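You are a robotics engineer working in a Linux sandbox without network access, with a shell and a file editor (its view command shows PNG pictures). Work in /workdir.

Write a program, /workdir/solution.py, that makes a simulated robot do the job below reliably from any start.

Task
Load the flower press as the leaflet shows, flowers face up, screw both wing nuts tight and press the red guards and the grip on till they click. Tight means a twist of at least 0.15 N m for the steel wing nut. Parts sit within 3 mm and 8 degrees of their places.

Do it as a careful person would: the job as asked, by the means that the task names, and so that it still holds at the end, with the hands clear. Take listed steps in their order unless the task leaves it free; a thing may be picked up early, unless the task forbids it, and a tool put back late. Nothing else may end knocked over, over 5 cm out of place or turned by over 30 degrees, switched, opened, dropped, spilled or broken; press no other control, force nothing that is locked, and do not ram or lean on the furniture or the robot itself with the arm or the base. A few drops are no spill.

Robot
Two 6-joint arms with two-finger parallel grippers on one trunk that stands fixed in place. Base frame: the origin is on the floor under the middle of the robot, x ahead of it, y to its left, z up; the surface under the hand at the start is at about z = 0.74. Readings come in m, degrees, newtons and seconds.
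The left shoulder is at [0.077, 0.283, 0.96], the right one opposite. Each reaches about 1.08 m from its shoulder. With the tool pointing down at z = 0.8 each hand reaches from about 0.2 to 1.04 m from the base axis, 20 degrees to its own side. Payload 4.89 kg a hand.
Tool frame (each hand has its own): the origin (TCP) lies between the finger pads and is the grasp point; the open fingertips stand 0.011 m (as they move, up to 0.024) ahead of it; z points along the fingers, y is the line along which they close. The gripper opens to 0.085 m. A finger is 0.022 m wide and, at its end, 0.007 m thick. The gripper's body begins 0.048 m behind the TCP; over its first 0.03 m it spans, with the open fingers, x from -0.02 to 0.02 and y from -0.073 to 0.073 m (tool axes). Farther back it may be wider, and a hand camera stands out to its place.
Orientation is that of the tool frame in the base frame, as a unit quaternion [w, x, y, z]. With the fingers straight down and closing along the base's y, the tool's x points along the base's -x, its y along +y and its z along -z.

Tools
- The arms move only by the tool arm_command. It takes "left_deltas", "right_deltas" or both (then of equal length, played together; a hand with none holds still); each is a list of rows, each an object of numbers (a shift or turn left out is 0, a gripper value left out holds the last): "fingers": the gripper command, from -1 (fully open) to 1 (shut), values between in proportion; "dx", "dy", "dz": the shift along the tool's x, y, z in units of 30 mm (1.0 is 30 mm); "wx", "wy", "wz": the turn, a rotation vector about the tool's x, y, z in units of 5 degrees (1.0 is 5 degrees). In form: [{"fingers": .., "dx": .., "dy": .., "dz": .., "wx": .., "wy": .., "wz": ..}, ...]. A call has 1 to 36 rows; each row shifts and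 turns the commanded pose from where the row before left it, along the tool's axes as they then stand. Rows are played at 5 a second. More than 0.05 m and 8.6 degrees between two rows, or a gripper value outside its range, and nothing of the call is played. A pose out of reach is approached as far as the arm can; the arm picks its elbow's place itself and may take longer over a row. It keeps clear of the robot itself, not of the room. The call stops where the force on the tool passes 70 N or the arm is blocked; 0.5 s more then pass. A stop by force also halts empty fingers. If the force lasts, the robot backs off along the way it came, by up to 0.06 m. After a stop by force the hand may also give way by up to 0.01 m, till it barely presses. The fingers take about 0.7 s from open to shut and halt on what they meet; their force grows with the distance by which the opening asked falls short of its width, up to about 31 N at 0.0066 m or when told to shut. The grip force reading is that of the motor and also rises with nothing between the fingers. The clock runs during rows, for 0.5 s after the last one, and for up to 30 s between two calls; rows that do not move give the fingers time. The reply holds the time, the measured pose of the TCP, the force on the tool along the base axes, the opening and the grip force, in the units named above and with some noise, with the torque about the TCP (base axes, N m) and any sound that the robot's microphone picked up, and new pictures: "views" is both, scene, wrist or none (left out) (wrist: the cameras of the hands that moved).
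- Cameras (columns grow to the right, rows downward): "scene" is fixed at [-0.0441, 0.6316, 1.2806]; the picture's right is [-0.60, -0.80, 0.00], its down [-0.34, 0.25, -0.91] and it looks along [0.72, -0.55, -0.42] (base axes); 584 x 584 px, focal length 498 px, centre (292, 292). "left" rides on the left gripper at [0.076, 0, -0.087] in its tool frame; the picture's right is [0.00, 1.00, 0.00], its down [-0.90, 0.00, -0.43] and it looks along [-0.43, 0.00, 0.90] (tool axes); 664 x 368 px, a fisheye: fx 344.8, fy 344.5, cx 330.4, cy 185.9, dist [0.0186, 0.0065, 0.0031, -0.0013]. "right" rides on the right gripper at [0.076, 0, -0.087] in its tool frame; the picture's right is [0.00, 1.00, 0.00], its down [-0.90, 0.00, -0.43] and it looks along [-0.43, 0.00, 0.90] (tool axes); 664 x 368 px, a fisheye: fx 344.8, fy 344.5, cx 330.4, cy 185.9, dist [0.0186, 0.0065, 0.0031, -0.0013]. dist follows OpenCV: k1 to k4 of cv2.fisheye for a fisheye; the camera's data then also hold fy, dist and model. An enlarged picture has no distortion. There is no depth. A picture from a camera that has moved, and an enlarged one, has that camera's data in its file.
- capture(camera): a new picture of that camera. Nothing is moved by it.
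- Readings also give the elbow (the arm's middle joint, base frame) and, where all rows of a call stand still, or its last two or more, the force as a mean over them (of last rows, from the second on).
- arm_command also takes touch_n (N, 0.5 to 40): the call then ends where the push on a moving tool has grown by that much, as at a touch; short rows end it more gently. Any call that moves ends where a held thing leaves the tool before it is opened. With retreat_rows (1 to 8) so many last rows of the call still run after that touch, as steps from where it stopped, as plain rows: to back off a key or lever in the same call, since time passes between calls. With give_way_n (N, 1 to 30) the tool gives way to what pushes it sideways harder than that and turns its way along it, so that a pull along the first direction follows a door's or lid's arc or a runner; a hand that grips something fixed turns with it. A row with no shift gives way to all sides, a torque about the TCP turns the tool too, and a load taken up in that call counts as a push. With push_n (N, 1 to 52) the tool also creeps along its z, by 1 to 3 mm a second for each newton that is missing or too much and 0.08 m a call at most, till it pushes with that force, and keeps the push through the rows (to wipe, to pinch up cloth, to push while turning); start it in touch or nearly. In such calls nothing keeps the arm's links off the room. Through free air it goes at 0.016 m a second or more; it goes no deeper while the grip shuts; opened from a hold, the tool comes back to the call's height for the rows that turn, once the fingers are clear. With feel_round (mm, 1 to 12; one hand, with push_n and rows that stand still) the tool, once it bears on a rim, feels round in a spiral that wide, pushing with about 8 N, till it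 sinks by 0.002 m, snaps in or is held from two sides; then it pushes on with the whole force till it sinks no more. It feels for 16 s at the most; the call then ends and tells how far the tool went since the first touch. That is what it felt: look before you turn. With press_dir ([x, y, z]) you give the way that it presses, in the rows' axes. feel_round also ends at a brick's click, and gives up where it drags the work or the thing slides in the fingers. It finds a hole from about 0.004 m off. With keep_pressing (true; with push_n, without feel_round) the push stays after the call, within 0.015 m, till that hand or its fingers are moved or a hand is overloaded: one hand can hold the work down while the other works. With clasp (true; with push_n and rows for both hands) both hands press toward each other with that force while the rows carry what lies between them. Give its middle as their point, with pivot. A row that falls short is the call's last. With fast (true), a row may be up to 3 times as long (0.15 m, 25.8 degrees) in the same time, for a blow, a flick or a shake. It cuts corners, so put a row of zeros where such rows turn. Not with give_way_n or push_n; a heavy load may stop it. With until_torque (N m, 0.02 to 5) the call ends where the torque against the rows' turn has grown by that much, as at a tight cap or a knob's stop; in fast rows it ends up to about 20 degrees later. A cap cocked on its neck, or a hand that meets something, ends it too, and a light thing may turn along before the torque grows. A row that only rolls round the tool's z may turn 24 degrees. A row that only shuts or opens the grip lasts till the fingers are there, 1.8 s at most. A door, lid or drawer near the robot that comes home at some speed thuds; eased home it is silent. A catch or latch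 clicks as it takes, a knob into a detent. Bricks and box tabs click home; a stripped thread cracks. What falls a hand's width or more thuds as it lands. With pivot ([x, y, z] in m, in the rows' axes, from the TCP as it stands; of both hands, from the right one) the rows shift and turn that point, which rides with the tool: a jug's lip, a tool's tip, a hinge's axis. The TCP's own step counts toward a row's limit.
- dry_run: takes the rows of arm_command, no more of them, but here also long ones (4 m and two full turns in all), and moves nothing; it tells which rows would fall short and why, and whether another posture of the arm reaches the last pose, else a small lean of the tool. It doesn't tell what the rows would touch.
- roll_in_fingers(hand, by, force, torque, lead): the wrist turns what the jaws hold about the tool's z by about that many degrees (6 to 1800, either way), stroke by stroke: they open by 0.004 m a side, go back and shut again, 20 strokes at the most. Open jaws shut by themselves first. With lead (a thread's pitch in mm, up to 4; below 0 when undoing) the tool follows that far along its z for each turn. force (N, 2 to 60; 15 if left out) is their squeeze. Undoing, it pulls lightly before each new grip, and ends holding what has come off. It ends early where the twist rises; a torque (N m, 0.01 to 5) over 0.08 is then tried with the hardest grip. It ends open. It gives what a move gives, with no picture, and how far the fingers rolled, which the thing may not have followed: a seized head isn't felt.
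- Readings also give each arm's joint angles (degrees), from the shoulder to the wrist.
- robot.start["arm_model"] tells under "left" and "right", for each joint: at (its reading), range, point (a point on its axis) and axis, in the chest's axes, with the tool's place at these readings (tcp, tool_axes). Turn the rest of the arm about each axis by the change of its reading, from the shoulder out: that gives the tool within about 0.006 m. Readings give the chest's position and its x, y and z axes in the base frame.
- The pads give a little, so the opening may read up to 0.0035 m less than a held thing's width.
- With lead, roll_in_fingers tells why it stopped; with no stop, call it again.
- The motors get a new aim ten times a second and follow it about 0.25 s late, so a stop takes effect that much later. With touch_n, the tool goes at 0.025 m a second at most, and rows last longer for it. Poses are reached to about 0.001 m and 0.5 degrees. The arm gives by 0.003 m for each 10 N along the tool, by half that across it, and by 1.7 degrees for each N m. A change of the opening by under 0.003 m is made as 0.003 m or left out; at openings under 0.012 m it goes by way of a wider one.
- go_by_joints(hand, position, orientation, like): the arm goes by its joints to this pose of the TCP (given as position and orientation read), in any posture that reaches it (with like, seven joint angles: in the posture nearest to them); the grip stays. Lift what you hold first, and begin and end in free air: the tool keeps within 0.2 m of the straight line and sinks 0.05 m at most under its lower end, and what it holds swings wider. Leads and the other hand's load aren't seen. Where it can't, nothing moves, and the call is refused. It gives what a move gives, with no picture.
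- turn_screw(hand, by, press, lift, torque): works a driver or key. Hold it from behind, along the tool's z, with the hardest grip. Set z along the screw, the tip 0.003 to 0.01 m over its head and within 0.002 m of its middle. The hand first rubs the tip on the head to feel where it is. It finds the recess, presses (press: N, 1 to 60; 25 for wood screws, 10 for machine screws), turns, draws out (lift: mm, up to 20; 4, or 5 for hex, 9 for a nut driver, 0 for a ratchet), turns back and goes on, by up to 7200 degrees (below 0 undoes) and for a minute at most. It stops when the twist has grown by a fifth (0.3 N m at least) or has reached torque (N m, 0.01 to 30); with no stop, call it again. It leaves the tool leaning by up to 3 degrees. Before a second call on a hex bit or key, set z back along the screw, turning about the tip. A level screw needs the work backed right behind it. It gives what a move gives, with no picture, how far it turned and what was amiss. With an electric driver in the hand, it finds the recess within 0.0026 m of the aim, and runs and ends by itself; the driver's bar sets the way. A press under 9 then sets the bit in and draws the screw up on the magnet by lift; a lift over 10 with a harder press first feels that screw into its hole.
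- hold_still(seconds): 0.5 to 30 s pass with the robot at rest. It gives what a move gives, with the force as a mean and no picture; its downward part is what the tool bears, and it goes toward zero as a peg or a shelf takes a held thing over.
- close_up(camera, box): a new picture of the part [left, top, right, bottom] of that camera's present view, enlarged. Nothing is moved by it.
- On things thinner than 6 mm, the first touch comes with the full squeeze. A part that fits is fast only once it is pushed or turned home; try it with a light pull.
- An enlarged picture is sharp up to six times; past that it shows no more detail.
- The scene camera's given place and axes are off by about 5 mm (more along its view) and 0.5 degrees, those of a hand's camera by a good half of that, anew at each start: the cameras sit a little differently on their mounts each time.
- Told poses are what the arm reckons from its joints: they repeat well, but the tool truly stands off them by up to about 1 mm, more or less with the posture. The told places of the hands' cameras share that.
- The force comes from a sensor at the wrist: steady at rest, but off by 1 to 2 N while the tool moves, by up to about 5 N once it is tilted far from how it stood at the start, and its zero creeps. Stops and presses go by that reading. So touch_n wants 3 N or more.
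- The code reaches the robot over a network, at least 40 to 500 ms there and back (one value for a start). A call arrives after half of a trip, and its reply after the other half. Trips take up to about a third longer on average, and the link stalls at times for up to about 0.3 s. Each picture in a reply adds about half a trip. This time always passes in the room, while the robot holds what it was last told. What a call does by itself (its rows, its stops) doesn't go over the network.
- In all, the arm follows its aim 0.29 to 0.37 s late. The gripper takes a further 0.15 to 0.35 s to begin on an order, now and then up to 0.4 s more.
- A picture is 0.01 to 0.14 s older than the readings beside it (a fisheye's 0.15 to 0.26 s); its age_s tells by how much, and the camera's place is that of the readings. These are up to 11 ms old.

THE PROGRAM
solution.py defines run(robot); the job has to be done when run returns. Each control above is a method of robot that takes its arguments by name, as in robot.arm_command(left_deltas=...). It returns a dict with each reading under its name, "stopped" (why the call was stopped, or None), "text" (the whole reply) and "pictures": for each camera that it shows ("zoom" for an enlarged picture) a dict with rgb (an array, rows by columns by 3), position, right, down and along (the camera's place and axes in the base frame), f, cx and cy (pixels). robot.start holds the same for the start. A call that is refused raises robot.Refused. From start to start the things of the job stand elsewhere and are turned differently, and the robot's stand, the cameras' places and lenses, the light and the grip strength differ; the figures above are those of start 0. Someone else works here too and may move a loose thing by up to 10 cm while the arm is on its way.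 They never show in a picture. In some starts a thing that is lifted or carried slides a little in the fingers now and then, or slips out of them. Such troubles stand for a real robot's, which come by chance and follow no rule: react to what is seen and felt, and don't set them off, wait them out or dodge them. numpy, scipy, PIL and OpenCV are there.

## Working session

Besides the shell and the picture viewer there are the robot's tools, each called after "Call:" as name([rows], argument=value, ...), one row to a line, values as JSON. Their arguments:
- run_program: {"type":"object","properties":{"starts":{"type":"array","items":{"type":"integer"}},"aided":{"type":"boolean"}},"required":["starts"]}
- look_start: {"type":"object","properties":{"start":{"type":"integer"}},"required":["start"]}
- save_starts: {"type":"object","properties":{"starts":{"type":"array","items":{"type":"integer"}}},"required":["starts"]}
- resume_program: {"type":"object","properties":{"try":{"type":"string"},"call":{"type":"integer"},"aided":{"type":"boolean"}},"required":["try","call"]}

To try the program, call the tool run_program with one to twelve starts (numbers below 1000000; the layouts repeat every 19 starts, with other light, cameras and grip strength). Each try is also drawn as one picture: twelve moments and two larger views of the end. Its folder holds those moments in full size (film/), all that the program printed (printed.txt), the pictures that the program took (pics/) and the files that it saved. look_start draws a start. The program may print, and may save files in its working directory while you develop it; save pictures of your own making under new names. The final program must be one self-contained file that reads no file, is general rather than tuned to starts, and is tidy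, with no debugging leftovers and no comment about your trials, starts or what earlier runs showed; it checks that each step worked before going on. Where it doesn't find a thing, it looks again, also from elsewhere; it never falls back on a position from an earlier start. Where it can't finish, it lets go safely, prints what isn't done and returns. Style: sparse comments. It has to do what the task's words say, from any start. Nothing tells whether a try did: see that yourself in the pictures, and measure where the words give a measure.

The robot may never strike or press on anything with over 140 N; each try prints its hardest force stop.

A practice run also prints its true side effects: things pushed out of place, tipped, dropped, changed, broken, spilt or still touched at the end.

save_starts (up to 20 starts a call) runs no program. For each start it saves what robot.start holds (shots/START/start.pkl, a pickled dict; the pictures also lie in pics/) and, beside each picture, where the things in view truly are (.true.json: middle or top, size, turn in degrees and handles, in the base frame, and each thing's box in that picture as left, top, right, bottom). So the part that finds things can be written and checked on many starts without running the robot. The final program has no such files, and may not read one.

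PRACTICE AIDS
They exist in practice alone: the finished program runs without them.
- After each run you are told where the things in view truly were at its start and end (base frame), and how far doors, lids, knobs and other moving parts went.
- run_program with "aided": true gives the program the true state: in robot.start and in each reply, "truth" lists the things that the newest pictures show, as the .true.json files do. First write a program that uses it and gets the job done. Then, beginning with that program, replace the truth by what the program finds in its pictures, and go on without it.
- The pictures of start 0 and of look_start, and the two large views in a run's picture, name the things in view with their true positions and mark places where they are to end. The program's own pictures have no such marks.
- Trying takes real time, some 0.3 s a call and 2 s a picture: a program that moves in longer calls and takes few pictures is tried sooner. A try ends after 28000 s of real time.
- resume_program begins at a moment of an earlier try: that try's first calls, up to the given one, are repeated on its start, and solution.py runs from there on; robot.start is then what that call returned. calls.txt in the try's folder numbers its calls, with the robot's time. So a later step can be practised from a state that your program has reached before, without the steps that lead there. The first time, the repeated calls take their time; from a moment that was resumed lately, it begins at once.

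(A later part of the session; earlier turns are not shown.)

```bash
cd /workdir; cat src/h_job.py | head -520
```

```text
# ---------------------------------------------------------------- the job

Step = namedtuple('Step', 'name x z')
PLATES = ('divider', 'pink', 'divider', 'yellow', 'divider', 'blue', 'divider', 'purple', 'divider', 'top')
STEPS = [Step(name, 0, BASE_TOP + i * SHEET) for i, name in enumerate(PLATES)]
STEPS += [Step(name, x, z) for name, z in (('washer', STACK_TOP), ('nut', 76), ('guard', 94.5)) for x in (-STUD_X, STUD_X)]
STEPS += [Step('grip', 0, STACK_TOP - 6)]
HOME = {'nut': STACK_TOP + 5, 'guard': 92, 'grip': STACK_TOP - 10}
OPEN, FORK, FORK_OPEN, TIGHT = 0.085, 0.018, 0.046, 0.29
LEVEL = np.eye(3)

SURVEY = [(0.57, 0.42, 15), (0.69, 0.47, 12), (0.76, 0.42, -6), (0.69, 0.27, 12), (0.76, 0.12, -6), (0.69, 0.07, 12), (0.57, 0.12, 15)]
ROUNDABOUT = [(0.25, 0, 22), (0.22, -75, 0), (0.28, -130, -5), (0.25, -30, -22), (0.2, 0, 0), (0.25, 40, -20),
              (0.28, 120, -5), (0.22, 75, 18)]


def kind_of(name):
    return name if name in SHAPES else 'sheet'


class Job:
    def __init__(self, robot):
        self.arms = [Arm(robot, 'left'), Arm(robot, 'right')]
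        self.ground, self.press = Ground(), None
        self.things, self.parts, self.failed = [], [], []
        self.todo = list(STEPS)
        self.taken = self.lost = self.offered = None

    # ------------------------------------------------------------ moving about

    def known(self):
        return self.things + [self.press] * bool(self.press)

    def boards(self):
        return [thing for thing in self.things if thing.kind in BOARDS]

    def space(self, *but, more=()):
        clouds = [thing.cloud() for thing in self.known() if thing not in but]
        return Space([*clouds, self.ground.walls, *more], *map(self.ground.points, (Ground.RAIL, Ground.LUMP)), self.failed)

    def travel(self, arm, goal, opening=None, beside=False):
        """Moves a hand through free air; the other one goes to rest first, unless it is to stay beside it."""
        other = self.arms[arm is self.arms[0]]
        if not beside:
            self.rest(other)
        space = self.space(arm.load and self.taken[0], more=[other.cloud()])
        if opening is not None and abs(opening - arm.opening) < 0.003:
            opening = None
        for _ in range(2):
            up, across, down = space.route(arm, goal, max(arm.opening, opening or 0))
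            if (arm.follow(up + across + down, still=0) if opening is None else
                    arm.follow(up, still=0) or arm.follow(across + down, opening, max(0, 7 - len(across + down)))):
                raise Trouble(f'the {arm.name} hand was stopped on its way')
            if np.linalg.norm(arm.pose.p - goal.p) < 0.004 and np.trace(goal.R.T @ arm.pose.R) > 2.997:
                arm.aim = arm.aim.shifted(0.4 * (arm.pose.p - arm.aim.p))
                return
            arm.aim = arm.pose
        raise Trouble(f'the {arm.name} hand does not come to its place')

    def rest(self, arm):
        if np.linalg.norm(arm.aim.p - arm.rest.p) > 0.01:
            self.travel(arm, arm.rest, beside=True)

    # ------------------------------------------------------------ looking

    def survey(self, arm, shift=(0, 0, 0), yaw=0):
        views = []
        for x, y, tilt in SURVEY:
            R = downward(yaw * arm.side, tilt)
            eye = (np.array([x, y, 1.1]) + shift) * [1, arm.side, 1]
            self.travel(arm, arm.drawn_in(Pose(eye - R @ CAMERA_MOUNT.p, R)), OPEN)
            views.append(arm.look())
        return views

    def views_of(self, point, distance, count=2, width=1.0, but=None):
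        """Pictures of the point from sides that differ and from which nothing hides it."""
        space, others = self.space(), self.space(but).points
        others = others[(others[:, 2] > point[2] + 0.008) & (np.linalg.norm(others - point, axis=1) > 0.03)] - point
        options = []
        for arm, yaw, tilt, more in itertools.product(self.arms, range(-90, 91, 30), (-6, -22, -38), (0, 0.04, 0.1)):
            pose = vantage(point, distance + more, heading(point - arm.shoulder) + yaw, tilt)
            cost = arm.strain(pose) + 12 * more - tilt / 40 - 2 * arm.side * point[1] + 0.3 * (arm.aim.p[0] < 0.51)
            if cost < np.inf:
                ray = unit(pose(CAMERA_MOUNT.p) - point)
                hidden = np.linalg.norm(np.cross(others, ray), axis=1).min(initial=1) < 0.015
                options.append((cost + 2 * hidden, arm, pose, ray))
        views, rays = [], []
        while options and len(views) < count:
            options.sort(key=lambda o: -o[0] - sum(2 * max(0, 1 - angle(o[3], ray) / 40) + 5 * (o[1] is not arm) for ray in rays))
            _, chosen, pose, ray = options.pop()
            if space.free(chosen, pose, OPEN, 10):
                arm = chosen
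                self.travel(arm, pose, OPEN)
                views.append(arm.look(point, width))
                rays.append(ray)
        return views

    def inspect(self, thing):
        size = thing.shape.size.max()
        views = self.views_of(thing.middle, 0.15 + size / 2, width=size + 0.09, but=thing)
        return bool(views) and examine(thing, views, True)

    def confirm(self, thing):
        """Looks at a known thing from close by, and forgets it if it is not there."""
        middle = thing.middle
        if not self.inspect(thing):
            self.things.remove(thing)
            self.lost = middle
        return thing in self.things

    def missing(self):
        """What is still needed and not known; a blank sheet may be a missing flower that lies face down."""
        known = Counter(thing.name for thing in self.things)
        missing = Counter(step.name for step in self.todo) - known
        return missing + Counter(blank=sum(missing[name] for name in FLOWERS) - known['blank'])

    def adopt(self, candidates, close_by):
        """Adds the best of the candidates to the known things, as far as such things are missing."""
        for thing in sorted(candidates, key=lambda thing: -thing.quality):
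            present = self.known() + [part.at(self.press.pose * part.pose) for part in self.parts]
            new = lambda: self.missing()[thing.name] and not any(coincide(thing, other) for other in present)
            if new() and (not close_by or self.inspect(thing) and new()):
                self.things.append(thing)
                self.ground.account_for(thing)

    def search(self, views, levels, close_by=True, thorough=False):
        kinds = {kind_of(name) for name in self.missing()}
        self.adopt(find_boards(kinds & set(BOARDS), views, [TABLE + level * MM for level in levels], thorough), close_by)
        if kinds - set(BOARDS):
            spots = lumps(views, level_grid((0.75, 0), 0.68, TABLE + 0.009, 0.002), self.known())
            spots = [spot for spot in spots if lookup(self.ground.table, self.ground.cells(spot))][:40]
            spots += list(self.press.pose(box(range(-45, 46, 15), (-10, 10), (STACK_TOP + 7,)))) * (len(self.parts) >= len(PLATES))
            self.adopt(find_small(sorted(kinds - set(BOARDS)), views, spots), close_by)

    def calibrate(self, arm, views):
        """Finds how the hand's camera sits, from pictures taken round some sheets."""
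        for attempt in range(3):
            sheets = [thing for thing in find_boards(['sheet'], views, [TABLE + 0.014]) if thing.name != 'blank']
            if sheets:
                middle = min(sheets, key=lambda t: apart(t.middle, (0.68, 0.3 * arm.side)) + angle(t.pose.R[:, 2], Z) / 100).middle
                for distance, yaw, tilt in ROUNDABOUT:
                    pose = vantage(middle, distance, yaw, tilt)
                    if arm.strain(pose) < np.inf and self.space().free(arm, pose, OPEN, 12):
                        self.travel(arm, pose, OPEN)
                        views = views + [arm.look()]
                if calibrate(sorted(sheets, key=lambda t: apart(t.middle, middle))[:3], views) > 0.5:
                    return
            arm.camera_error[:] = 0
            views = self.survey(arm, (-0.02 * attempt, 0.03, 0))
        raise Trouble(f'the {arm.name} camera could not be calibrated')

    def look_around(self):
        """Calibrates both cameras and finds the press and its parts."""
        views = []
        for arm in self.arms:
            own = self.survey(arm)
            self.things = find_boards(['base'], own, [TABLE + 0.014])
            self.calibrate(arm, own)
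            views += own
        self.things = []
        for attempt in range(3):
            bases = find_boards(['base'], views, [TABLE + 0.014])
            if bases:
                self.press = bases[0]
                self.adopt(find_boards(['sheet', 'top'], views, [TABLE + 0.014]), False)
                self.ground.survey(views, self.known())
                self.search(views, (), False)
                self.ground.survey(views, self.known())
                return
            views = self.survey_anew(attempt)
        raise Trouble('the base of the press was not found')

    def survey_anew(self, attempt):
        shift, yaw = (((0.03, 0.05, -0.03), -15), ((-0.04, -0.05, -0.05), 20), ((0, 0.1, 0), 0))[attempt % 3]
        return [view for arm in self.arms for view in self.survey(arm, shift, yaw)]

    def look_for_lost(self):
        """Looks round the place where a thing went missing, then over the whole table."""
        point, self.lost = np.array([*self.lost[:2], TABLE + 0.02]), None
        wanted = sum(self.missing().values())
        views = self.views_of(point, 0.33, 4, but=self.press)
        self.search(views, (14, 36, 60, 95) if apart(point, self.press.middle) < 0.2 else (14,), thorough=True)
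        if sum(self.missing().values()) >= wanted:
            self.search(self.survey_anew(0), (14,))

    def choose(self, things, step):
        """The one that was last handled, else the one that is easiest to bring to the step's seat."""
        def effort(thing):
            move = self.plan(thing, self.seats(step)) if len(things) > 1 else None
            return (move.cost if move else 20) + 3 * apart(thing.middle, self.press.middle)

        return self.taken[0] if self.taken and self.taken[0] in things else min(things, key=effort)

    def fetch(self, step):
        """A thing for this step whose pose has just been taken from close by."""
        name = step.name
        for attempt in range(6):
            if self.lost is not None:
                self.look_for_lost()
            names = [name] + ['blank'] * (name in FLOWERS and self.missing()[name])
            named = [thing for thing in self.things if thing.name in names]
            if not named:
                self.search(self.survey_anew(attempt + 1), (14, 50), thorough=attempt > 1)
                continue
            thing = self.choose(named, step)
            if self.confirm(thing) and thing.name in names:
                return thing
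        raise GiveUp(f'no {name} can be found')

    def fit_press(self, views):
        first = Pose([*self.press.pose.p[:2], TABLE], turn(Z, heading(self.press.pose.R[:, 0])))
        pose, quality = fit(self.press.shape, first, views, (3, 3, 0.5, 0.05, 0.05, 3))
        if quality > 0.45:
            self.press.pose = Pose(pose.p, turn(Z, heading(pose.R[:, 0])))
        return quality > 0.45

    def see_press(self, views=None):
        """Takes the press's pose anew, and looks further afield if it has been moved."""
        centre = lambda: self.press.pose(Z * 0.045)
        views = views or self.views_of(centre(), 0.24, but=self.press)
        for attempt in range(3):
            if self.fit_press(views):
                return
            wide = self.survey_anew(attempt) if attempt else self.views_of(centre(), 0.36, 3, but=self.press)
            self.press.pose = find_press(self.press, self.parts, wide)
            views = self.views_of(centre(), 0.24, but=self.press)
        raise Trouble('the press cannot be found')

    def see_part(self, step, pose, spread):
        """The step's part in the press's frame if it is seen about at this pose there, else None."""
        part = Thing(kind_of(step.name), pose)
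        others = [other for other in self.parts if other.step != step]
        self.press.shape = press_shape(others + [part])
        try:
            views = self.views_of(self.press.pose(part.middle * [0.6, 1, 1]), 0.23, but=self.press)
            self.see_press(views)
        finally:
            self.press.shape = press_shape(self.parts)
        shape = part.shape if part.kind != 'grip' else SHAPES['head']
        guesses = [(self.press.pose * pose * Pose(R=turn(Z, yaw)), (1, 1, spread, 2, 1, 1 if part.kind in BOARDS else 15))
                   for yaw in (range(0, 180, 30) if part.kind == 'nut' else (0,))]
        part.pose, part.quality = best_of(shape, guesses, views)
        if part.quality < SURE[part.kind] - 0.05 or not identify(part, views) or part.name != step.name:
            return None
        seen = self.press.pose.inverse() * part.pose
        if apart(seen.p, pose.p) > 0.003 or angle(seen.R[:, 2], Z) > 8:
            return None
        height = step.z * MM if part.kind in BOARDS else seen.p[2]
        part.pose, part.step = Pose([*seen.p[:2], height], turn(Z, heading(seen.R[:, 0]))), step
        return part

    def note(self, part):
        self.parts = [other for other in self.parts if other.step != part.step] + [part]
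        self.press.shape = press_shape(self.parts)

    def see_load(self, arm, width=1.0):
        """Takes the held thing's pose in the hand anew. Returns the picture, with that thing masked."""
        view, (thing, frame) = arm.look(arm.carried.middle, width), (arm.carried, arm.pose.R)
        pose, quality = fit(thing.shape, thing.pose, [view], (2, 0.7, 1.5, 2, 5, 2), frame=frame)
        if quality < 0.7:
            slid, _ = best_of(thing.shape, [(thing.pose, (s, 1, s, 4, 2.5 * s, 3)) for s in (4, 8, 12)], [view], frame=frame)
            pose, quality = max((pose, quality), (slid, agreement(thing.shape, slid, [view]) - 0.05), key=lambda r: r[1])
        if quality < 0.4:
            raise Trouble(f'the {thing.name} is not seen in the hand')
        arm.load.pose = arm.pose.inverse() * pose
        return masked(view, arm.carried)

    # ------------------------------------------------------------ planning

    def seats(self, step):
        kind = kind_of(step.name)
        flowers = [heading(part.pose.R[:, 0]) for part in self.parts if part.name in FLOWERS]
        yaws = range(0, 360, 180 if kind in BOARDS else 15)
        if step.name in FLOWERS and flowers:
            yaws = [180 * round(flowers[0] / 180)]
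        rise = (STUD_TOP + 15 - step.z) * MM if kind != 'grip' else 0.03
        return [Place(0, self.press.pose * Pose(np.array([step.x, 0, step.z]) * MM, turn(Z, yaw)), rise, HOLDS[kind].lean,
                      HOLDS[kind].drop, 180 * (kind == 'nut')) for yaw in yaws]

    def spots(self, thing, near, rests, margin, step=0.015):
        """Places on bare table for the thing in these attitudes, the nearest first."""
        bare, places = self.ground.bareness([t for t in self.known() if t is not thing]), []
        grid = level_grid(near, 0.3, TABLE, step).reshape(-1, 3)
        for cost, R in rests:
            cloud = SHAPES[thing.kind].cloud @ R.T
            centres = grid[lookup(bare, self.ground.cells(grid)) > margin]
            room = lookup(bare, self.ground.cells(centres[:, None] + cloud[::7])).min(1)
            places += [Place(cost + 12 * apart(p, near) + 40 * max(0, 2 * margin - free) + self.ground.exposure(p),
                             Pose(p - Z * cloud[:, 2].min(), R), 0.04, 56, 11 if thing.kind in BOARDS else 5)
                       for p, free in zip(centres, room) if free >= margin]
        return sorted(places, key=lambda place: place.cost)

    def stands(self, sheet):
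        """Places where the sheet, held near its upper end, stands so that it falls onto its other face."""
        flat = self.spots(sheet, (sheet.middle + [0.68, 0, 0]) / 2, [(0, turn(Z, yaw)) for yaw in YAWS], 0.008)[:200]
        ends = [Pose(-X * 0.073, turn(Y, -80)) * Pose([0.075, 0, 0.004], turn(Y, 180) @ turn(Z, end)) for end in (0, 180)]
        return [Place(place.cost, place.pose * end, 0.04, 68, 0, above=TABLE + 0.115) for place in flat for end in ends]

    def plan(self, thing, places):
        return plan(self.arms, thing, places, self.space(), self.space(thing))

    def onward(self, thing, places, leads_on, tries=6):
        """The best move to one of the places from which the work can go on."""
        for _ in range(tries):
            move = self.plan(thing, places[:400])
            if not move or leads_on(thing.at(move.place.pose)):
                return move
            places = [place for place in places if apart(place.pose.p, move.place.pose.p) > 0.02]

    def detour(self, thing, goals):
        """A move that sets the thing down where, and how, it is easier to bring to one of these places."""
        near = (thing.middle + [0.62, self.press.middle[1], 0]) / 2
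        margin = 0.008 if thing.kind in BOARDS else 0.012
        up = thing.pose.R[2]
        if thing.kind == 'grip':
            attitude = lying(0)
        else:
            # What is let go within 30 degrees of upright rights itself.
            attitude = turn(np.cross(up, Z), np.clip(angle(up, Z) - 78, 0, 30))

        def leads_on(moved):
            if thing.kind != 'grip':
                moved = moved.at(Pose([*moved.pose.p[:2], TABLE], moved.pose.R @ attitude.T))
            return plan(self.arms, moved, goals, self.space(thing, more=[moved.cloud()]), self.space(thing))

        move = self.onward(thing, self.spots(thing, near, [(0, turn(Z, yaw) @ attitude) for yaw in YAWS], margin), leads_on)
        if move or thing.kind in BOARDS:
            return move
        places = self.spots(thing, near, [(0, lying(yaw)) for yaw in (-130, -90, -50)], 0.02)
        return self.plan(thing, [place for place in places if apart(place.pose.p, thing.pose.p) > 0.03][:400])

    def hemmed_in(self, thing):
        """Whether nothing but other loose things keeps the fingers from this one."""
        lifted = [Place(0, thing.pose.shifted(Z * 0.02), 0, 56, 0)]
        alone = self.space(*self.things)
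        return bool(plan(self.arms, thing, lifted, alone, alone)) and not self.plan(thing, lifted)

    def workable(self, press, reserve=0.0):
        space = self.space(self.press, *self.boards())
        return handy(self.arms, press, reserve) and all(any(teams(self.arms, press, x, space, reserve)) for x in (-STUD_X, STUD_X))

    def in_the_way(self, press):
        """The small things that would lie close to the press."""
        return [thing for thing in self.things if thing.kind not in BOARDS and
                (np.abs(press.pose.inverse()(thing.middle)) < press.shape.size / 2 + 0.033)[:2].all()]

    def nearer_press(self):
        """A move that brings the press within easy reach, once small things are out of its way."""
        press, yaw, job = self.press, heading(self.press.pose.R[:, 0]), copy.copy(self)
        job.things = self.boards()
        places = job.spots(press, press.pose.p, [(abs(d) / 40, turn(Z, yaw + d)) for d in range(-90, 91, 15)], 0.005, 0.01)
        places = (place._replace(cost=place.cost + len(self.in_the_way(press.at(place.pose))))
                  for place in places if handy(self.arms, press.at(place.pose), 0.008))
        places = sorted(itertools.islice(places, 400), key=lambda place: place.cost)
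        return job.onward(press, places, lambda moved: self.workable(moved, 0.008), 12)

    # ------------------------------------------------------------ handling

    def take(self, thing, move):
        arm, hold, grasp = move.arm, HOLDS[thing.kind], move.grasp
        self.travel(arm, thing.pose * grasp.held.inverse() * STANDOFF, (hold.width + SPARE) * MM)
        view = arm.look(thing.middle, thing.shape.size.max() + 0.06)
        pose, quality = fit(thing.shape, thing.pose, [view], (2, 2, 0.5, 1, 1, 2), frame=LEVEL)
        tool = pose * grasp.held.inverse()
        self.failed.append(tool)
        if quality < 0.4 or apart(pose(thing.shape.middle), thing.middle) > 0.004:
            raise Trouble(f'the {thing.name} is not where it was')
        if not arm.feel(tool):
            low = height_of(tool, gripper_boxes(arm.opening)) < 2
            further = 0.003 if low else arm.pose.p[2] - tool.p[2]
            if further > 0.7 * MM:
                arm.feel(arm.aim.shifted(-Z * further))
        often = sum(apart(other.p, tool.p) < 0.05 for other in self.failed) > 2
        if grasp.depth - (arm.pose.inverse() * tool).p[2] / MM < max(hold.least, 0 if often else grasp.depth - 3.5):
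            arm.move(tool * STANDOFF)
            raise Trouble(f'something is in the way of the fingers at the {thing.name}')
        if abs(arm.grip(0) / MM - hold.width + 0.5) > 3.5:
            arm.grip((hold.width + SPARE) * MM)
            raise Trouble(f'the fingers did not close on the {thing.name}')
        self.failed.pop()
        held = arm.pose.inverse() * pose
        arm.load = thing.at(Pose(-Y * held(thing.shape.middle)[1]) * held)
        self.taken = thing, arm.aim
        self.forget_clicks()
        if thing in self.things:
            self.things.remove(thing)

    def forget_clicks(self):
        for arm in self.arms:
            arm.clicked = False

    def release(self, arm):
        thing = arm.carried
        arm.grip((HOLDS[thing.kind].width + SPARE) * MM)
        return thing

    def set_down(self, arm, goal):
        """Lowers the held thing onto the table at the pose that goal() gives for the hand."""
        self.travel(arm, goal().shifted(Z * 0.03))
        self.see_load(arm)
        for _ in range(2):
            if arm.pose.p[2] - goal().p[2] > 0.003 and arm.feel(goal().shifted(-Z * 0.002)):
                arm.move(arm.aim.shifted(Z * 0.5 * MM))
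        if arm.pose.p[2] - goal().p[2] > 0.015:
            raise Trouble('something lies on the place that was to be free')
        return self.release(arm)

    def shift(self, thing, move):
        self.take(thing, move)
        self.set_down(move.arm, lambda: move.place.pose * move.arm.load.pose.inverse())
        thing.pose = move.place.pose
        if thing is not self.press:
            self.things.append(thing)

    def clear_round(self, thing):
        """Sets aside one of the things that lie next to this one. Tells whether there was one."""
        points = thing.cloud()[::3]
        gap = lambda other: 0 if other in self.in_the_way(thing) else cdist(points, other.cloud()).min()
        for other in sorted((other for other in self.things if other is not thing and gap(other) < 0.06), key=gap):
            rests = [(0, turn(Z, yaw) @ (other.pose.R if other.kind in HOME else LEVEL)) for yaw in YAWS]
            keep_off = np.vstack([points, self.press.cloud()[::3]])
            places = (place for place in self.spots(other, other.middle, rests, 0.008)
                      if cdist(place.pose(other.shape.points[::5]), keep_off).min() > 0.06)
            places = list(itertools.islice(places, 400))
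            if self.plan(other, places):
                if self.confirm(other) and (move := self.plan(other, places)):
                    self.shift(other, move)
                return True
        return False

    def drag(self, thing):
        """Pulls a thing that cannot be grasped toward bare table, with the shut fingertips on top of it."""
        middle, half = thing.middle, self.press.shape.size / 2
        local = self.press.pose.inverse()(middle)
        outward = self.press.pose.R @ unit((local - np.clip(local, -half, half)) * [1, 1, 0])
        flat = turn(Z, heading(thing.pose.R[:, 0])) if thing.kind in BOARDS else thing.pose.R
        ways = [(place.pose(thing.shape.middle) - middle) * [1, 1, 0] for place in self.spots(thing, middle, [(0, flat)], 0.014)]
        way = next((way for way in ways if np.linalg.norm(way) > 0.02 and unit(way) @ outward > -0.05), outward * 0.04)
        steps, space, options = int(min(0.07, np.linalg.norm(way)) / 0.005), self.space(thing), []
        for arm, yaw, tilt, out in itertools.product(self.arms, range(0, 360, 15), (0, 20, 35), (0, 4, 8, 12, 16)):
            R = downward(heading(self.press.pose.R[:, 0]) + yaw, tilt)
            tool = Pose(middle + outward * out * MM - R @ [-0.011 * (tilt > 0), 0, finger_reach(0)], R)
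            options.append((arm.strain(tool) + tilt / 30 + out / 10, arm, tool))
        for cost, arm, tool in sorted(options, key=lambda option: option[0]):
            if cost < np.inf and all(space.room(arm, tool.shifted(unit(way) * 0.005 * k), 0) >= 1 for k in (0, steps / 2, steps)):
                break
        else:
            raise Trouble(f'there is no way to move the {thing.name}')
        self.travel(arm, tool.shifted(Z * (thing.cloud()[:, 2].max() - middle[2] + 0.012)), 0.0)
        self.things.remove(thing)
        self.lost = middle + unit(way) * 0.005 * steps
        arm.feel(tool.shifted(Z * (TABLE - middle[2])))
        for _ in range(steps):
            if arm.push(4, arm.path(arm.aim, arm.aim.shifted(unit(way) * 0.005), 0.002)) or np.hypot(*arm.force[:2]) > 9:
                break

    def put_on(self, step, move):
        """Threads the held part onto its studs, or into its hole, and lets it go there."""
        arm, kind = move.arm, move.arm.load.kind
        seat, entry = self.press.pose.inverse() * move.place.pose, STACK_TOP if kind == 'grip' else STUD_TOP
        goal = lambda z: self.press.pose * seat.shifted(Z * (z - step.z) * MM) * arm.load.pose.inverse()
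        height = lambda: self.press.pose.inverse()(arm.carried.pose.p)[2] / MM
        self.offered = seat
        for _ in range(3):
            aside = self.press.pose.R[:, 1] * 0.07 * (kind in BOARDS)
            standoff = min((goal(entry + 22).shifted(s * aside) for s in (-1, 1)), key=lambda pose: self.ground.exposure(
                pose.p - X * 0.05) + apart(pose.p, arm.shoulder) + 100 * apart(pose.p, arm.drawn_in(pose).p))
            self.travel(arm, arm.drawn_in(standoff))
            if not self.fit_press([self.see_load(arm)]):
                raise Trouble('the press is not where it was')
            arm.move(arm.drawn_in(goal(entry + 8 + 14 * (kind in BOARDS))))
            self.see_load(arm, arm.load.shape.size.max() + 0.04)
            if arm.strain(goal(step.z), -0.008) == np.inf or angle(goal(0).R[:, 2], -Z) > move.place.lean + 10:
                raise Trouble(f'the {step.name} has slid too far in the fingers')
            arm.settle(goal(entry + 3))
            if arm.feel(goal(entry - 9)) and kind not in BOARDS and height() > entry - 3:
                arm.push(6)
                if height() > entry - 3:
                    arm.push(8, feel_round=3)
            if height() < entry - 3:
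                break
        else:
            raise Trouble(f'the {step.name} does not go on')
        if kind == 'nut':
            arm.feel(goal(step.z - 4), 3)
            arm.push(4, arm.turning(180, goal(0)(arm.load.pose.p), 7.5))
        elif kind not in HOME:
            drop = release_height(arm, move.place._replace(pose=self.press.pose * seat), arm.load.pose,
                                  HOLDS[kind].width, self.space())
            if arm.feel(goal(step.z + (move.drop + 5 if drop is None else drop) + 0.5), 6, 0.006):
                arm.move(arm.aim.shifted(Z * MM))
        self.release(arm)

    def recover(self):
        """Puts back what a hand still holds, or notes where it has lost it."""
        for arm in self.arms:
            if not arm.load:
                continue
            (thing, tool), width = self.taken, HOLDS[arm.load.kind].width * MM
            if arm.opening > width - 0.006:
                try:
                    self.travel(arm, tool.shifted(Z * 0.03))
                    arm.feel(tool)
                    thing.pose, self.offered = self.release(arm).pose, None
                    self.things += [thing] * (thing is not self.press)
                    continue
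                except Trouble:
                    pass
            self.lost = None if thing is self.press else arm.carried.middle
            arm.grip(width + SPARE * MM)

    # ------------------------------------------------------------ the steps

    def bring_press_near(self):
        for _ in range(5):
            if self.workable(self.press):
                return
            self.see_press()
```

```bash
cd /workdir; sed -n 520,660p src/h_job.py; cat src/g_plan.py
```

```text
            self.see_press()
            move = self.nearer_press()
            there = self.press.at(move.place.pose) if move else self.press
            if move and not self.in_the_way(there) and (move := self.plan(self.press, [move.place])):
                self.shift(self.press, move)
                self.see_press()
            elif not self.clear_round(there):
                raise Trouble('there is no way to bring the press within reach')

    def load(self, step):
        """Does one piece of what is needed to get the step's part in place. Tells whether it is there."""
        if self.offered:
            seat, self.offered = self.offered, None
            part = self.see_part(step, seat, 3)
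            if part:
                self.note(part)
                self.lost = self.taken = None
                return True
            self.lost = self.press.pose(seat.p) if self.lost is None else self.lost
        self.bring_press_near()
        thing = self.fetch(step)
        goals = self.seats(step) if thing.name == step.name else self.stands(thing)
        move = self.plan(thing, goals)
        if move and thing.name == step.name:
            self.take(thing, move)
            self.put_on(step, move)
        elif move := move or self.detour(thing, goals):
            self.shift(thing, move)
        elif not (self.hemmed_in(thing) and self.clear_round(thing)):
            self.drag(thing)
        return False

    def stroke(self, arm, axis):
        """Half a turn of the nut between the loosely shut fingers. Tells whether it has become tight."""
        zero, end = arm.moment[2], arm.posture(arm.aim)[1] + 180
        arm.grip(FORK)
        twist = 0
        for _ in range(4):
            left = wrap(end - arm.posture(arm.aim)[1] - 90) + 90
            stopped = arm.follow(arm.turning(max(left, 5), axis, 5.2), until_torque=max(0.1, 0.25 - max(0, twist)))
            twist = arm.moment[2] - zero
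            if twist > TIGHT or not stopped:
                arm.grip(FORK_OPEN)
                return twist > TIGHT
            if arm.opening > FORK + 0.004 or 'left the tool' in arm.reply['stopped']:
                break
        raise Trouble('the fingers slip on the nut')

    def tighten(self, step, attempt):
        nut = self.see_part(step, self.parts[-1].pose, 4) if attempt else self.parts[-1]
        options = list(teams(self.arms, self.press, step.x, self.space(self.press)))
        if not nut or not options:
            self.bring_press_near()
            raise Trouble('the nut cannot be worked on')
        worker, helper, stop = options[attempt % len(options)]
        wings = heading((self.press.pose * nut.pose).R[:, 0])
        forks = [over_press(self.press, step.x, HOME['nut'] + 4.4 + finger_reach(FORK) / MM, downward(wings + d))
                 for d in range(0, 360, 10) if abs(wrap(d, 180)) <= 20]
        fork = min(forks, key=lambda pose: abs(worker.posture(pose)[1] + 90))
        self.travel(helper, stop * STANDOFF, 0.0)
        helper.feel(stop)
        try:
            self.travel(worker, worker.drawn_in(fork.shifted(Z * 0.04)), FORK_OPEN, beside=True)
            before = self.press.pose([step.x * MM, 0, 0])
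            if not self.fit_press([worker.look()]):
                raise Trouble('the press is not where it was')
            fork = fork.shifted(self.press.pose([step.x * MM, 0, 0]) - before)
            if worker.feel(fork.shifted(Z * MM)):
                raise Trouble('the fingers do not come down beside the nut')
            worker.settle(fork)
            for _ in range(15):
                tight = self.stroke(worker, fork.p)
                if tight:
                    break
                worker.move(fork)
        finally:
            worker.grip(FORK_OPEN)
            helper.move(stop * STANDOFF)
            self.rest(worker)
        nut = self.see_part(step, Pose([*nut.pose.p[:2], HOME['nut'] * MM]), 2)
        if nut:
            self.note(nut)
        return bool(nut) and tight

    def press_home(self, step, attempt):
        part = self.see_part(step, self.parts[-1].pose, 3) if attempt else self.parts[-1]
        if not part:
            raise Trouble(f'the {step.name} is not seen on the press')
        space, top = self.space(), (part.pose.p[2] + part.shape.size[2] + finger_reach(0)) / MM
        poses = [(arm, over_press(self.press, step.x, top, downward(yaw))) for arm in self.arms for yaw in range(-90, 91, 15)]
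        arm, tool = min(poses, key=lambda p: p[0].strain(p[1]) + 5 * (space.room(p[0], p[1].shifted(Z * 0.006), 0) < 3))
        clicked = lambda: any(arm.clicked for arm in self.arms)
        self.travel(arm, arm.drawn_in(tool.shifted(Z * 0.025)), 0.0)
        if not arm.feel(tool.shifted(-Z * 0.005)):
            raise Trouble(f'the fingers missed the {step.name}')
        for newtons in (12, 22, 32, 42, 52, 52):
            if newtons <= 22 or not clicked():
                arm.push(newtons)
        arm.move(tool.shifted(Z * 0.012))
        part = self.see_part(step, Pose([*part.pose.p[:2], HOME[step.name] * MM]), 2)
        if part:
            self.note(part)
        return bool(part) and clicked()

    def persist(self, action, tries):
        for attempt in range(tries):
            try:
                if action(attempt):
                    return
            except Trouble as trouble:
                print(f'Trying again: {trouble}.')
                self.recover()
        raise GiveUp('it failed too often')

    def do(self):
        self.persist(lambda _: self.look_around() or True, 2)
        for step in STEPS:
            self.persist(lambda _: self.load(step), 12)
            if step.name in HOME:
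                finish = self.tighten if step.name == 'nut' else self.press_home
                self.persist(lambda attempt: finish(step, attempt), 6)
            self.todo.remove(step)

    def withdraw(self):
        self.recover()
        for arm in self.arms:
            self.rest(arm)


def run(robot):
    job = Job(robot)
    try:
        job.do()
    except (GiveUp, robot.Refused) as reason:
        print(f'Stopped: {reason}. Not done: {", ".join(step.name for step in job.todo)}.')
    try:
        job.withdraw()
    except (Trouble, robot.Refused) as reason:
        print(f'The hands could not go to rest: {reason}.')


# ---------------------------------------------------------------- planning (gaps and depths in mm)

Hold = namedtuple('Hold', 'width z deepest least lean drop')
HOLDS = {'sheet': Hold(45, 2, 9.5, 0.5, 36, 25), 'top': Hold(48, 6, 6, 0, 36, 25), 'base': Hold(56, 10, 7, 0, 0, 0),
         'washer': Hold(24, 2.5, 5.5, 0.7, 36, 7), 'nut': Hold(38, 13, 7, 3, 4, 3), 'guard': Hold(14, 9, 5, 1, 25, 3),
         'grip': Hold(28, 26, 7, 2, 56, 3)}
LEANS = (0, 10, -10, 20, -20, 35, -35, 45, -45, 55, -55)
SPARE = 10
NOTHING = np.zeros((0, 3))
STANDOFF = Pose(-Z * 0.04)

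Grasp = namedtuple('Grasp', 'cost held depth')
Place = namedtuple('Place', 'cost pose rise lean drop spin above', defaults=(0, 0))
Move = namedtuple('Move', 'cost arm grasp place drop')


def height_of(pose, boxes):
    return (pose.p[2] - TABLE) / MM + (boxes * pose.R[2][:, None]).min(2).sum(1).min()


def bounds(shape):
    return np.array([np.stack([piece.min(0), piece.max(0)], 1) for piece in shape.pieces + shape.screens]) / MM


class Space:
    """Obstacles as points; rails and unknown lumps, which fingers had better avoid; and grasps that have failed."""

    def __init__(self, clouds, rails=NOTHING, lumps=NOTHING, failed=()):
        self.known, self.rails, self.lumps, self.failed = np.vstack(clouds), rails, lumps, failed
        self.points = np.vstack([self.known, lumps])

    def gap(self, pose, boxes, points=None):
        points = self.points if points is None else points
        local = pose.inverse()(points[points[:, 2] > TABLE + (height_of(pose, boxes) - 25) * MM]) / MM
        local = local[((local > boxes.min((0, 2)) - 25) & (local < boxes.max((0, 2)) + 25)).all(1)]
        outside = np.maximum(np.maximum(boxes[:, None, :, 0] - local, local - boxes[:, None, :, 1]), 0)
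        return np.sqrt((outside ** 2).sum(2).min(initial=625))

    def room(self, arm, tool, opening):
        """The gap between the arm and anything else; beyond the fingers 6 mm more are kept."""
        fingers, joints = finger_boxes(opening), arm.joints(tool)
        near = self.points[self.points[:, 2] > joints[:, 2].min() - 0.09]
        wrist = min(joints[:, 2].min() - TABLE, cdist(joints, near).min(initial=1)) / MM - 60
        body = min(self.gap(tool, BODY), height_of(tool, BODY), wrist)
        return min(body - 6, self.gap(tool, fingers, self.known), height_of(tool, fingers) + 4)

    def free(self, arm, tool, opening, margin):
        if arm.load:
            pose, boxes = tool * arm.load.pose, bounds(arm.load.shape)
            if min(self.gap(pose, boxes), height_of(pose, boxes) - 12) < margin:
                return False
        return self.room(arm, tool, opening) >= margin and height_of(tool, gripper_boxes(opening)) >= margin + 12

    def route(self, arm, goal, opening):
        """Three legs of poses that go up, across and down, no higher than is needed."""
        start = arm.aim
        for margin in (12, 4):
            for floor in min(start.p[2], goal.p[2]) + np.arange(0, 0.3, 0.02):
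                over = [arm.drawn_in(pose.shifted(Z * max(0, floor - pose.p[2]))) for pose in (start, goal)]
                across = [arm.drawn_in(pose) for pose in over[:1] + arm.path(*over, step=0.02)]
                if all(self.free(arm, pose, opening, margin) for pose in across):
                    legs = [arm.path(start, over[0]), map(arm.drawn_in, arm.path(*over, 0.036)), arm.path(over[1], goal)]
                    return [leg + leg[-1:] for leg in map(list, legs)]
        raise Trouble(f'the {arm.name} hand finds no free way')


def closing_axes(thing):
    length, side, axis = thing.pose.R.T
    if thing.kind in BOARDS:
        level = unit(np.cross(Z, length)) * np.sign(axis[2])
        return [side] + [unit(side + level), level] * bool(angle(side, level) > 4)
    if thing.kind == 'nut':
        return [length]
    if abs(axis[2]) > 0.98:
        return [without(turn(Z, yaw) @ X, axis) for yaw in range(0, 180, 15)]
    return [turn(axis, degrees) @ unit(np.cross(axis, Z)) for degrees in (0, -12, 12)]


def pad_point(depth, down, width):
    """The middle of the line across the pad that lies this far above its lowest corner."""
    x = np.sign(down[0]) * (11 - min(22, depth / max(abs(down[0]), 1e-6)) / 2)
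    back = (depth + max(0, depth - 22 * abs(down[0]))) / down[2] / 2
    return np.array([x * MM, 0, finger_reach(width * MM) - back * MM])


def grasps(thing):
    """Ways to take a thing, each with the thing's pose in the tool frame."""
    hold, (length, _, axis), board = HOLDS[thing.kind], thing.pose.R.T, thing.kind in BOARDS
    up = axis if board or thing.kind == 'washer' else Z
    fingers = finger_boxes((hold.width + SPARE) * MM)
    for y, flip, lean in itertools.product(closing_axes(thing), (1, -1), LEANS):
        R = axes(y * flip, turn(y, lean) @ without(-up, y))
        down, uneven = R.T @ without(-up, y), hold.width / 2 * abs(y @ up) * board
        for rank, offset in enumerate((10, -10, 30, -30, 50, -50) if board else (0,)):
            contact = thing.pose(Z * hold.z * MM) - length * np.sign(length @ R[:, 0]) * offset * MM
            tool = lambda depth: Pose(contact - R @ pad_point(depth + uneven, down, hold.width), R)
            deepest = hold.deepest - max(0, 0.7 - height_of(tool(hold.deepest), fingers))
            for depth in {deepest, min(deepest, hold.least + 2.7)} if deepest >= hold.least else ():
                cost = (abs(lean) + angle(R[:, 2], -Z)) / 50 + 0.15 * rank + 0.1 * uneven + 0.2 * (hold.deepest - depth)
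                for shift in (0, -3, 3):
                    yield Grasp(cost + abs(shift) / 6, Pose(Y * shift * MM) * tool(depth).inverse() * thing.pose, depth)


def place_strain(arm, place, held):
    tool = place.pose * held.inverse()
    if tool.p[2] < place.above or angle(tool.R[:, 2], -Z) > place.lean or arm.posture(tool)[1] + place.spin > ROLL_RANGE:
        return np.inf
    return place.cost + arm.strain(tool) + arm.strain(tool.shifted(Z * place.rise)) / 2


def release_height(arm, place, held, width, space):
    """How far above its place the thing has to be let go for the hand to stay clear, or None."""
    def clear(drop):
        tool = place.pose.shifted(Z * drop * MM) * held.inverse()
        return height_of(tool, gripper_boxes(width * MM)) > 0 and all(
            space.room(arm, tool, opening * MM) >= 1 for opening in (width + SPARE, width))

    return next(filter(clear, range(place.drop + 1))) if clear(place.drop) else None


def plan(arms, thing, places, before, after):
    """The cheapest way to bring the thing to one of the places, or None. The spaces are with and without it."""
    width, best = HOLDS[thing.kind].width, Move(np.inf, None, None, None, None)
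    uprights = {tuple(place.pose.R[2].round(3)) for place in places}
    picks = [(grasp.cost + arm.strain(tool) + arm.strain((tool * STANDOFF).shifted(Z * 0.01)) / 2, arm, grasp, tool)
             for grasp in grasps(thing) if any(angle(grasp.held.R @ up, -Z) <= places[0].lean for up in uprights)
             for tool in [thing.pose * grasp.held.inverse()] for arm in arms]
    for cost, arm, grasp, tool in sorted(picks, key=lambda pick: pick[0]):
        if cost + min(place.cost for place in places) >= best.cost:
            break
        room = before.room(arm, tool, (width + SPARE) * MM)
        if room < 1:
            continue
        hand = gripper_boxes((width + SPARE) * MM)
        cost += 0.3 * max(0, 4 - room) + 0.3 * (before.gap(tool, hand, before.rails) < 2) + 2 * (before.gap(tool, hand, before.lumps) < 1)
        cost += 1.5 * sum(apart(tool.p, p.p) < 0.012 and angle(tool.R[:, 2], p.R[:, 2]) < 8 and
                          abs(tool.R[:, 1] @ p.R[:, 1]) > 0.93 for p in before.failed)
        held = Pose(-Y * grasp.held(thing.shape.middle)[1]) * grasp.held
        options = [(cost + place_strain(arm, place, held), place) for place in places if cost + place.cost < best.cost]
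        for total, place in sorted(options, key=lambda option: option[0])[:60]:
            drop = release_height(arm, place, held, width, after) if total < best.cost else None
            if drop is not None and total + 0.06 * drop < best.cost:
                best = Move(total + 0.06 * drop, arm, grasp, place, drop)
    return best if best.arm else None


def over_press(press, x, height, R=downward()):
    return Pose(press.pose([x * MM, 0, height * MM]), R)


@cache
def stop_poses(end):
    """Costs and poses of shut fingers beside this end of the stack, on the side to which tightening turns it."""
    found, gap = [], Space([skin(slab(157, 48.5, STACK_TOP, 2)) + Z, SHAPES['base'].cloud + Z]).gap
    for lean, bearing, roll in itertools.product((25, 35, 45), range(-25, 126, 25), range(0, 360, 45)):
        z = turn(Z, -bearing) @ turn(Y, lean * end) @ -Z
        tool = Pose(np.array([65 * end, -30 * end, 48]) * MM - z * finger_reach(0), axes(without(Y, z), z) @ turn(Z, roll))
        while gap(tool.shifted(Z), gripper_boxes(0)) < 1.5:
            tool = tool.shifted(-Y * end * MM)
        slack = abs(tool(Z * finger_reach(0))[1]) / MM - 33
        found.append(((abs(lean - 35) + abs(bearing - 50) / 2) / 40 + slack / 6, tool))
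    return found


def teams(arms, press, x, space, reserve=0.0):
    """Ways to tighten the nut at x, best first: the turning arm, the other arm and its pose as a stop."""
    found, low, high = [], over_press(press, x, 95), over_press(press, x, 140)
    rings = [(56, z) for z in range(70, 340, 10)] + [(100, z) for z in range(163, 215, 10)]
    swept = Space([lathe(*rings) + press.pose([x * MM, 0, 0])])
    for (cost, stop), (worker, helper) in itertools.product(stop_poses(-np.sign(x)), (arms, arms[::-1])):
        stop = press.pose * stop
        cost += worker.strain(high, reserve) + helper.strain(stop, reserve) + helper.strain(stop * STANDOFF, reserve)
        if cost < np.inf:
            gap = min(cdist(helper.joints(stop), worker.joints(low)).min() / MM - 120, 2 * swept.room(helper, stop, 0) + 20)
            found += [(cost + max(0, 60 - gap) / 15, worker, helper, stop)] * bool(gap > 30)
    return (team[1:] for team in sorted(found, key=lambda team: team[0]) if space.room(team[2], team[3], 0) >= 1)


def handy(arms, press, reserve=0.0):
    """Whether both hands reach the press's middle, and one of them each stud from straight above."""
    reaches = lambda arm, *where: arm.strain(over_press(press, *where), reserve) < np.inf
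    leaning = [turn(press.pose.R[:, 1], lean) @ downward() for lean in (0, 20, -20)]
    return (all(any(reaches(arm, x, 152) for arm in arms) for x in (-STUD_X, 0, STUD_X)) and
            all(any(reaches(arm, 0, 135, R) for R in leaning) for arm in arms))
```

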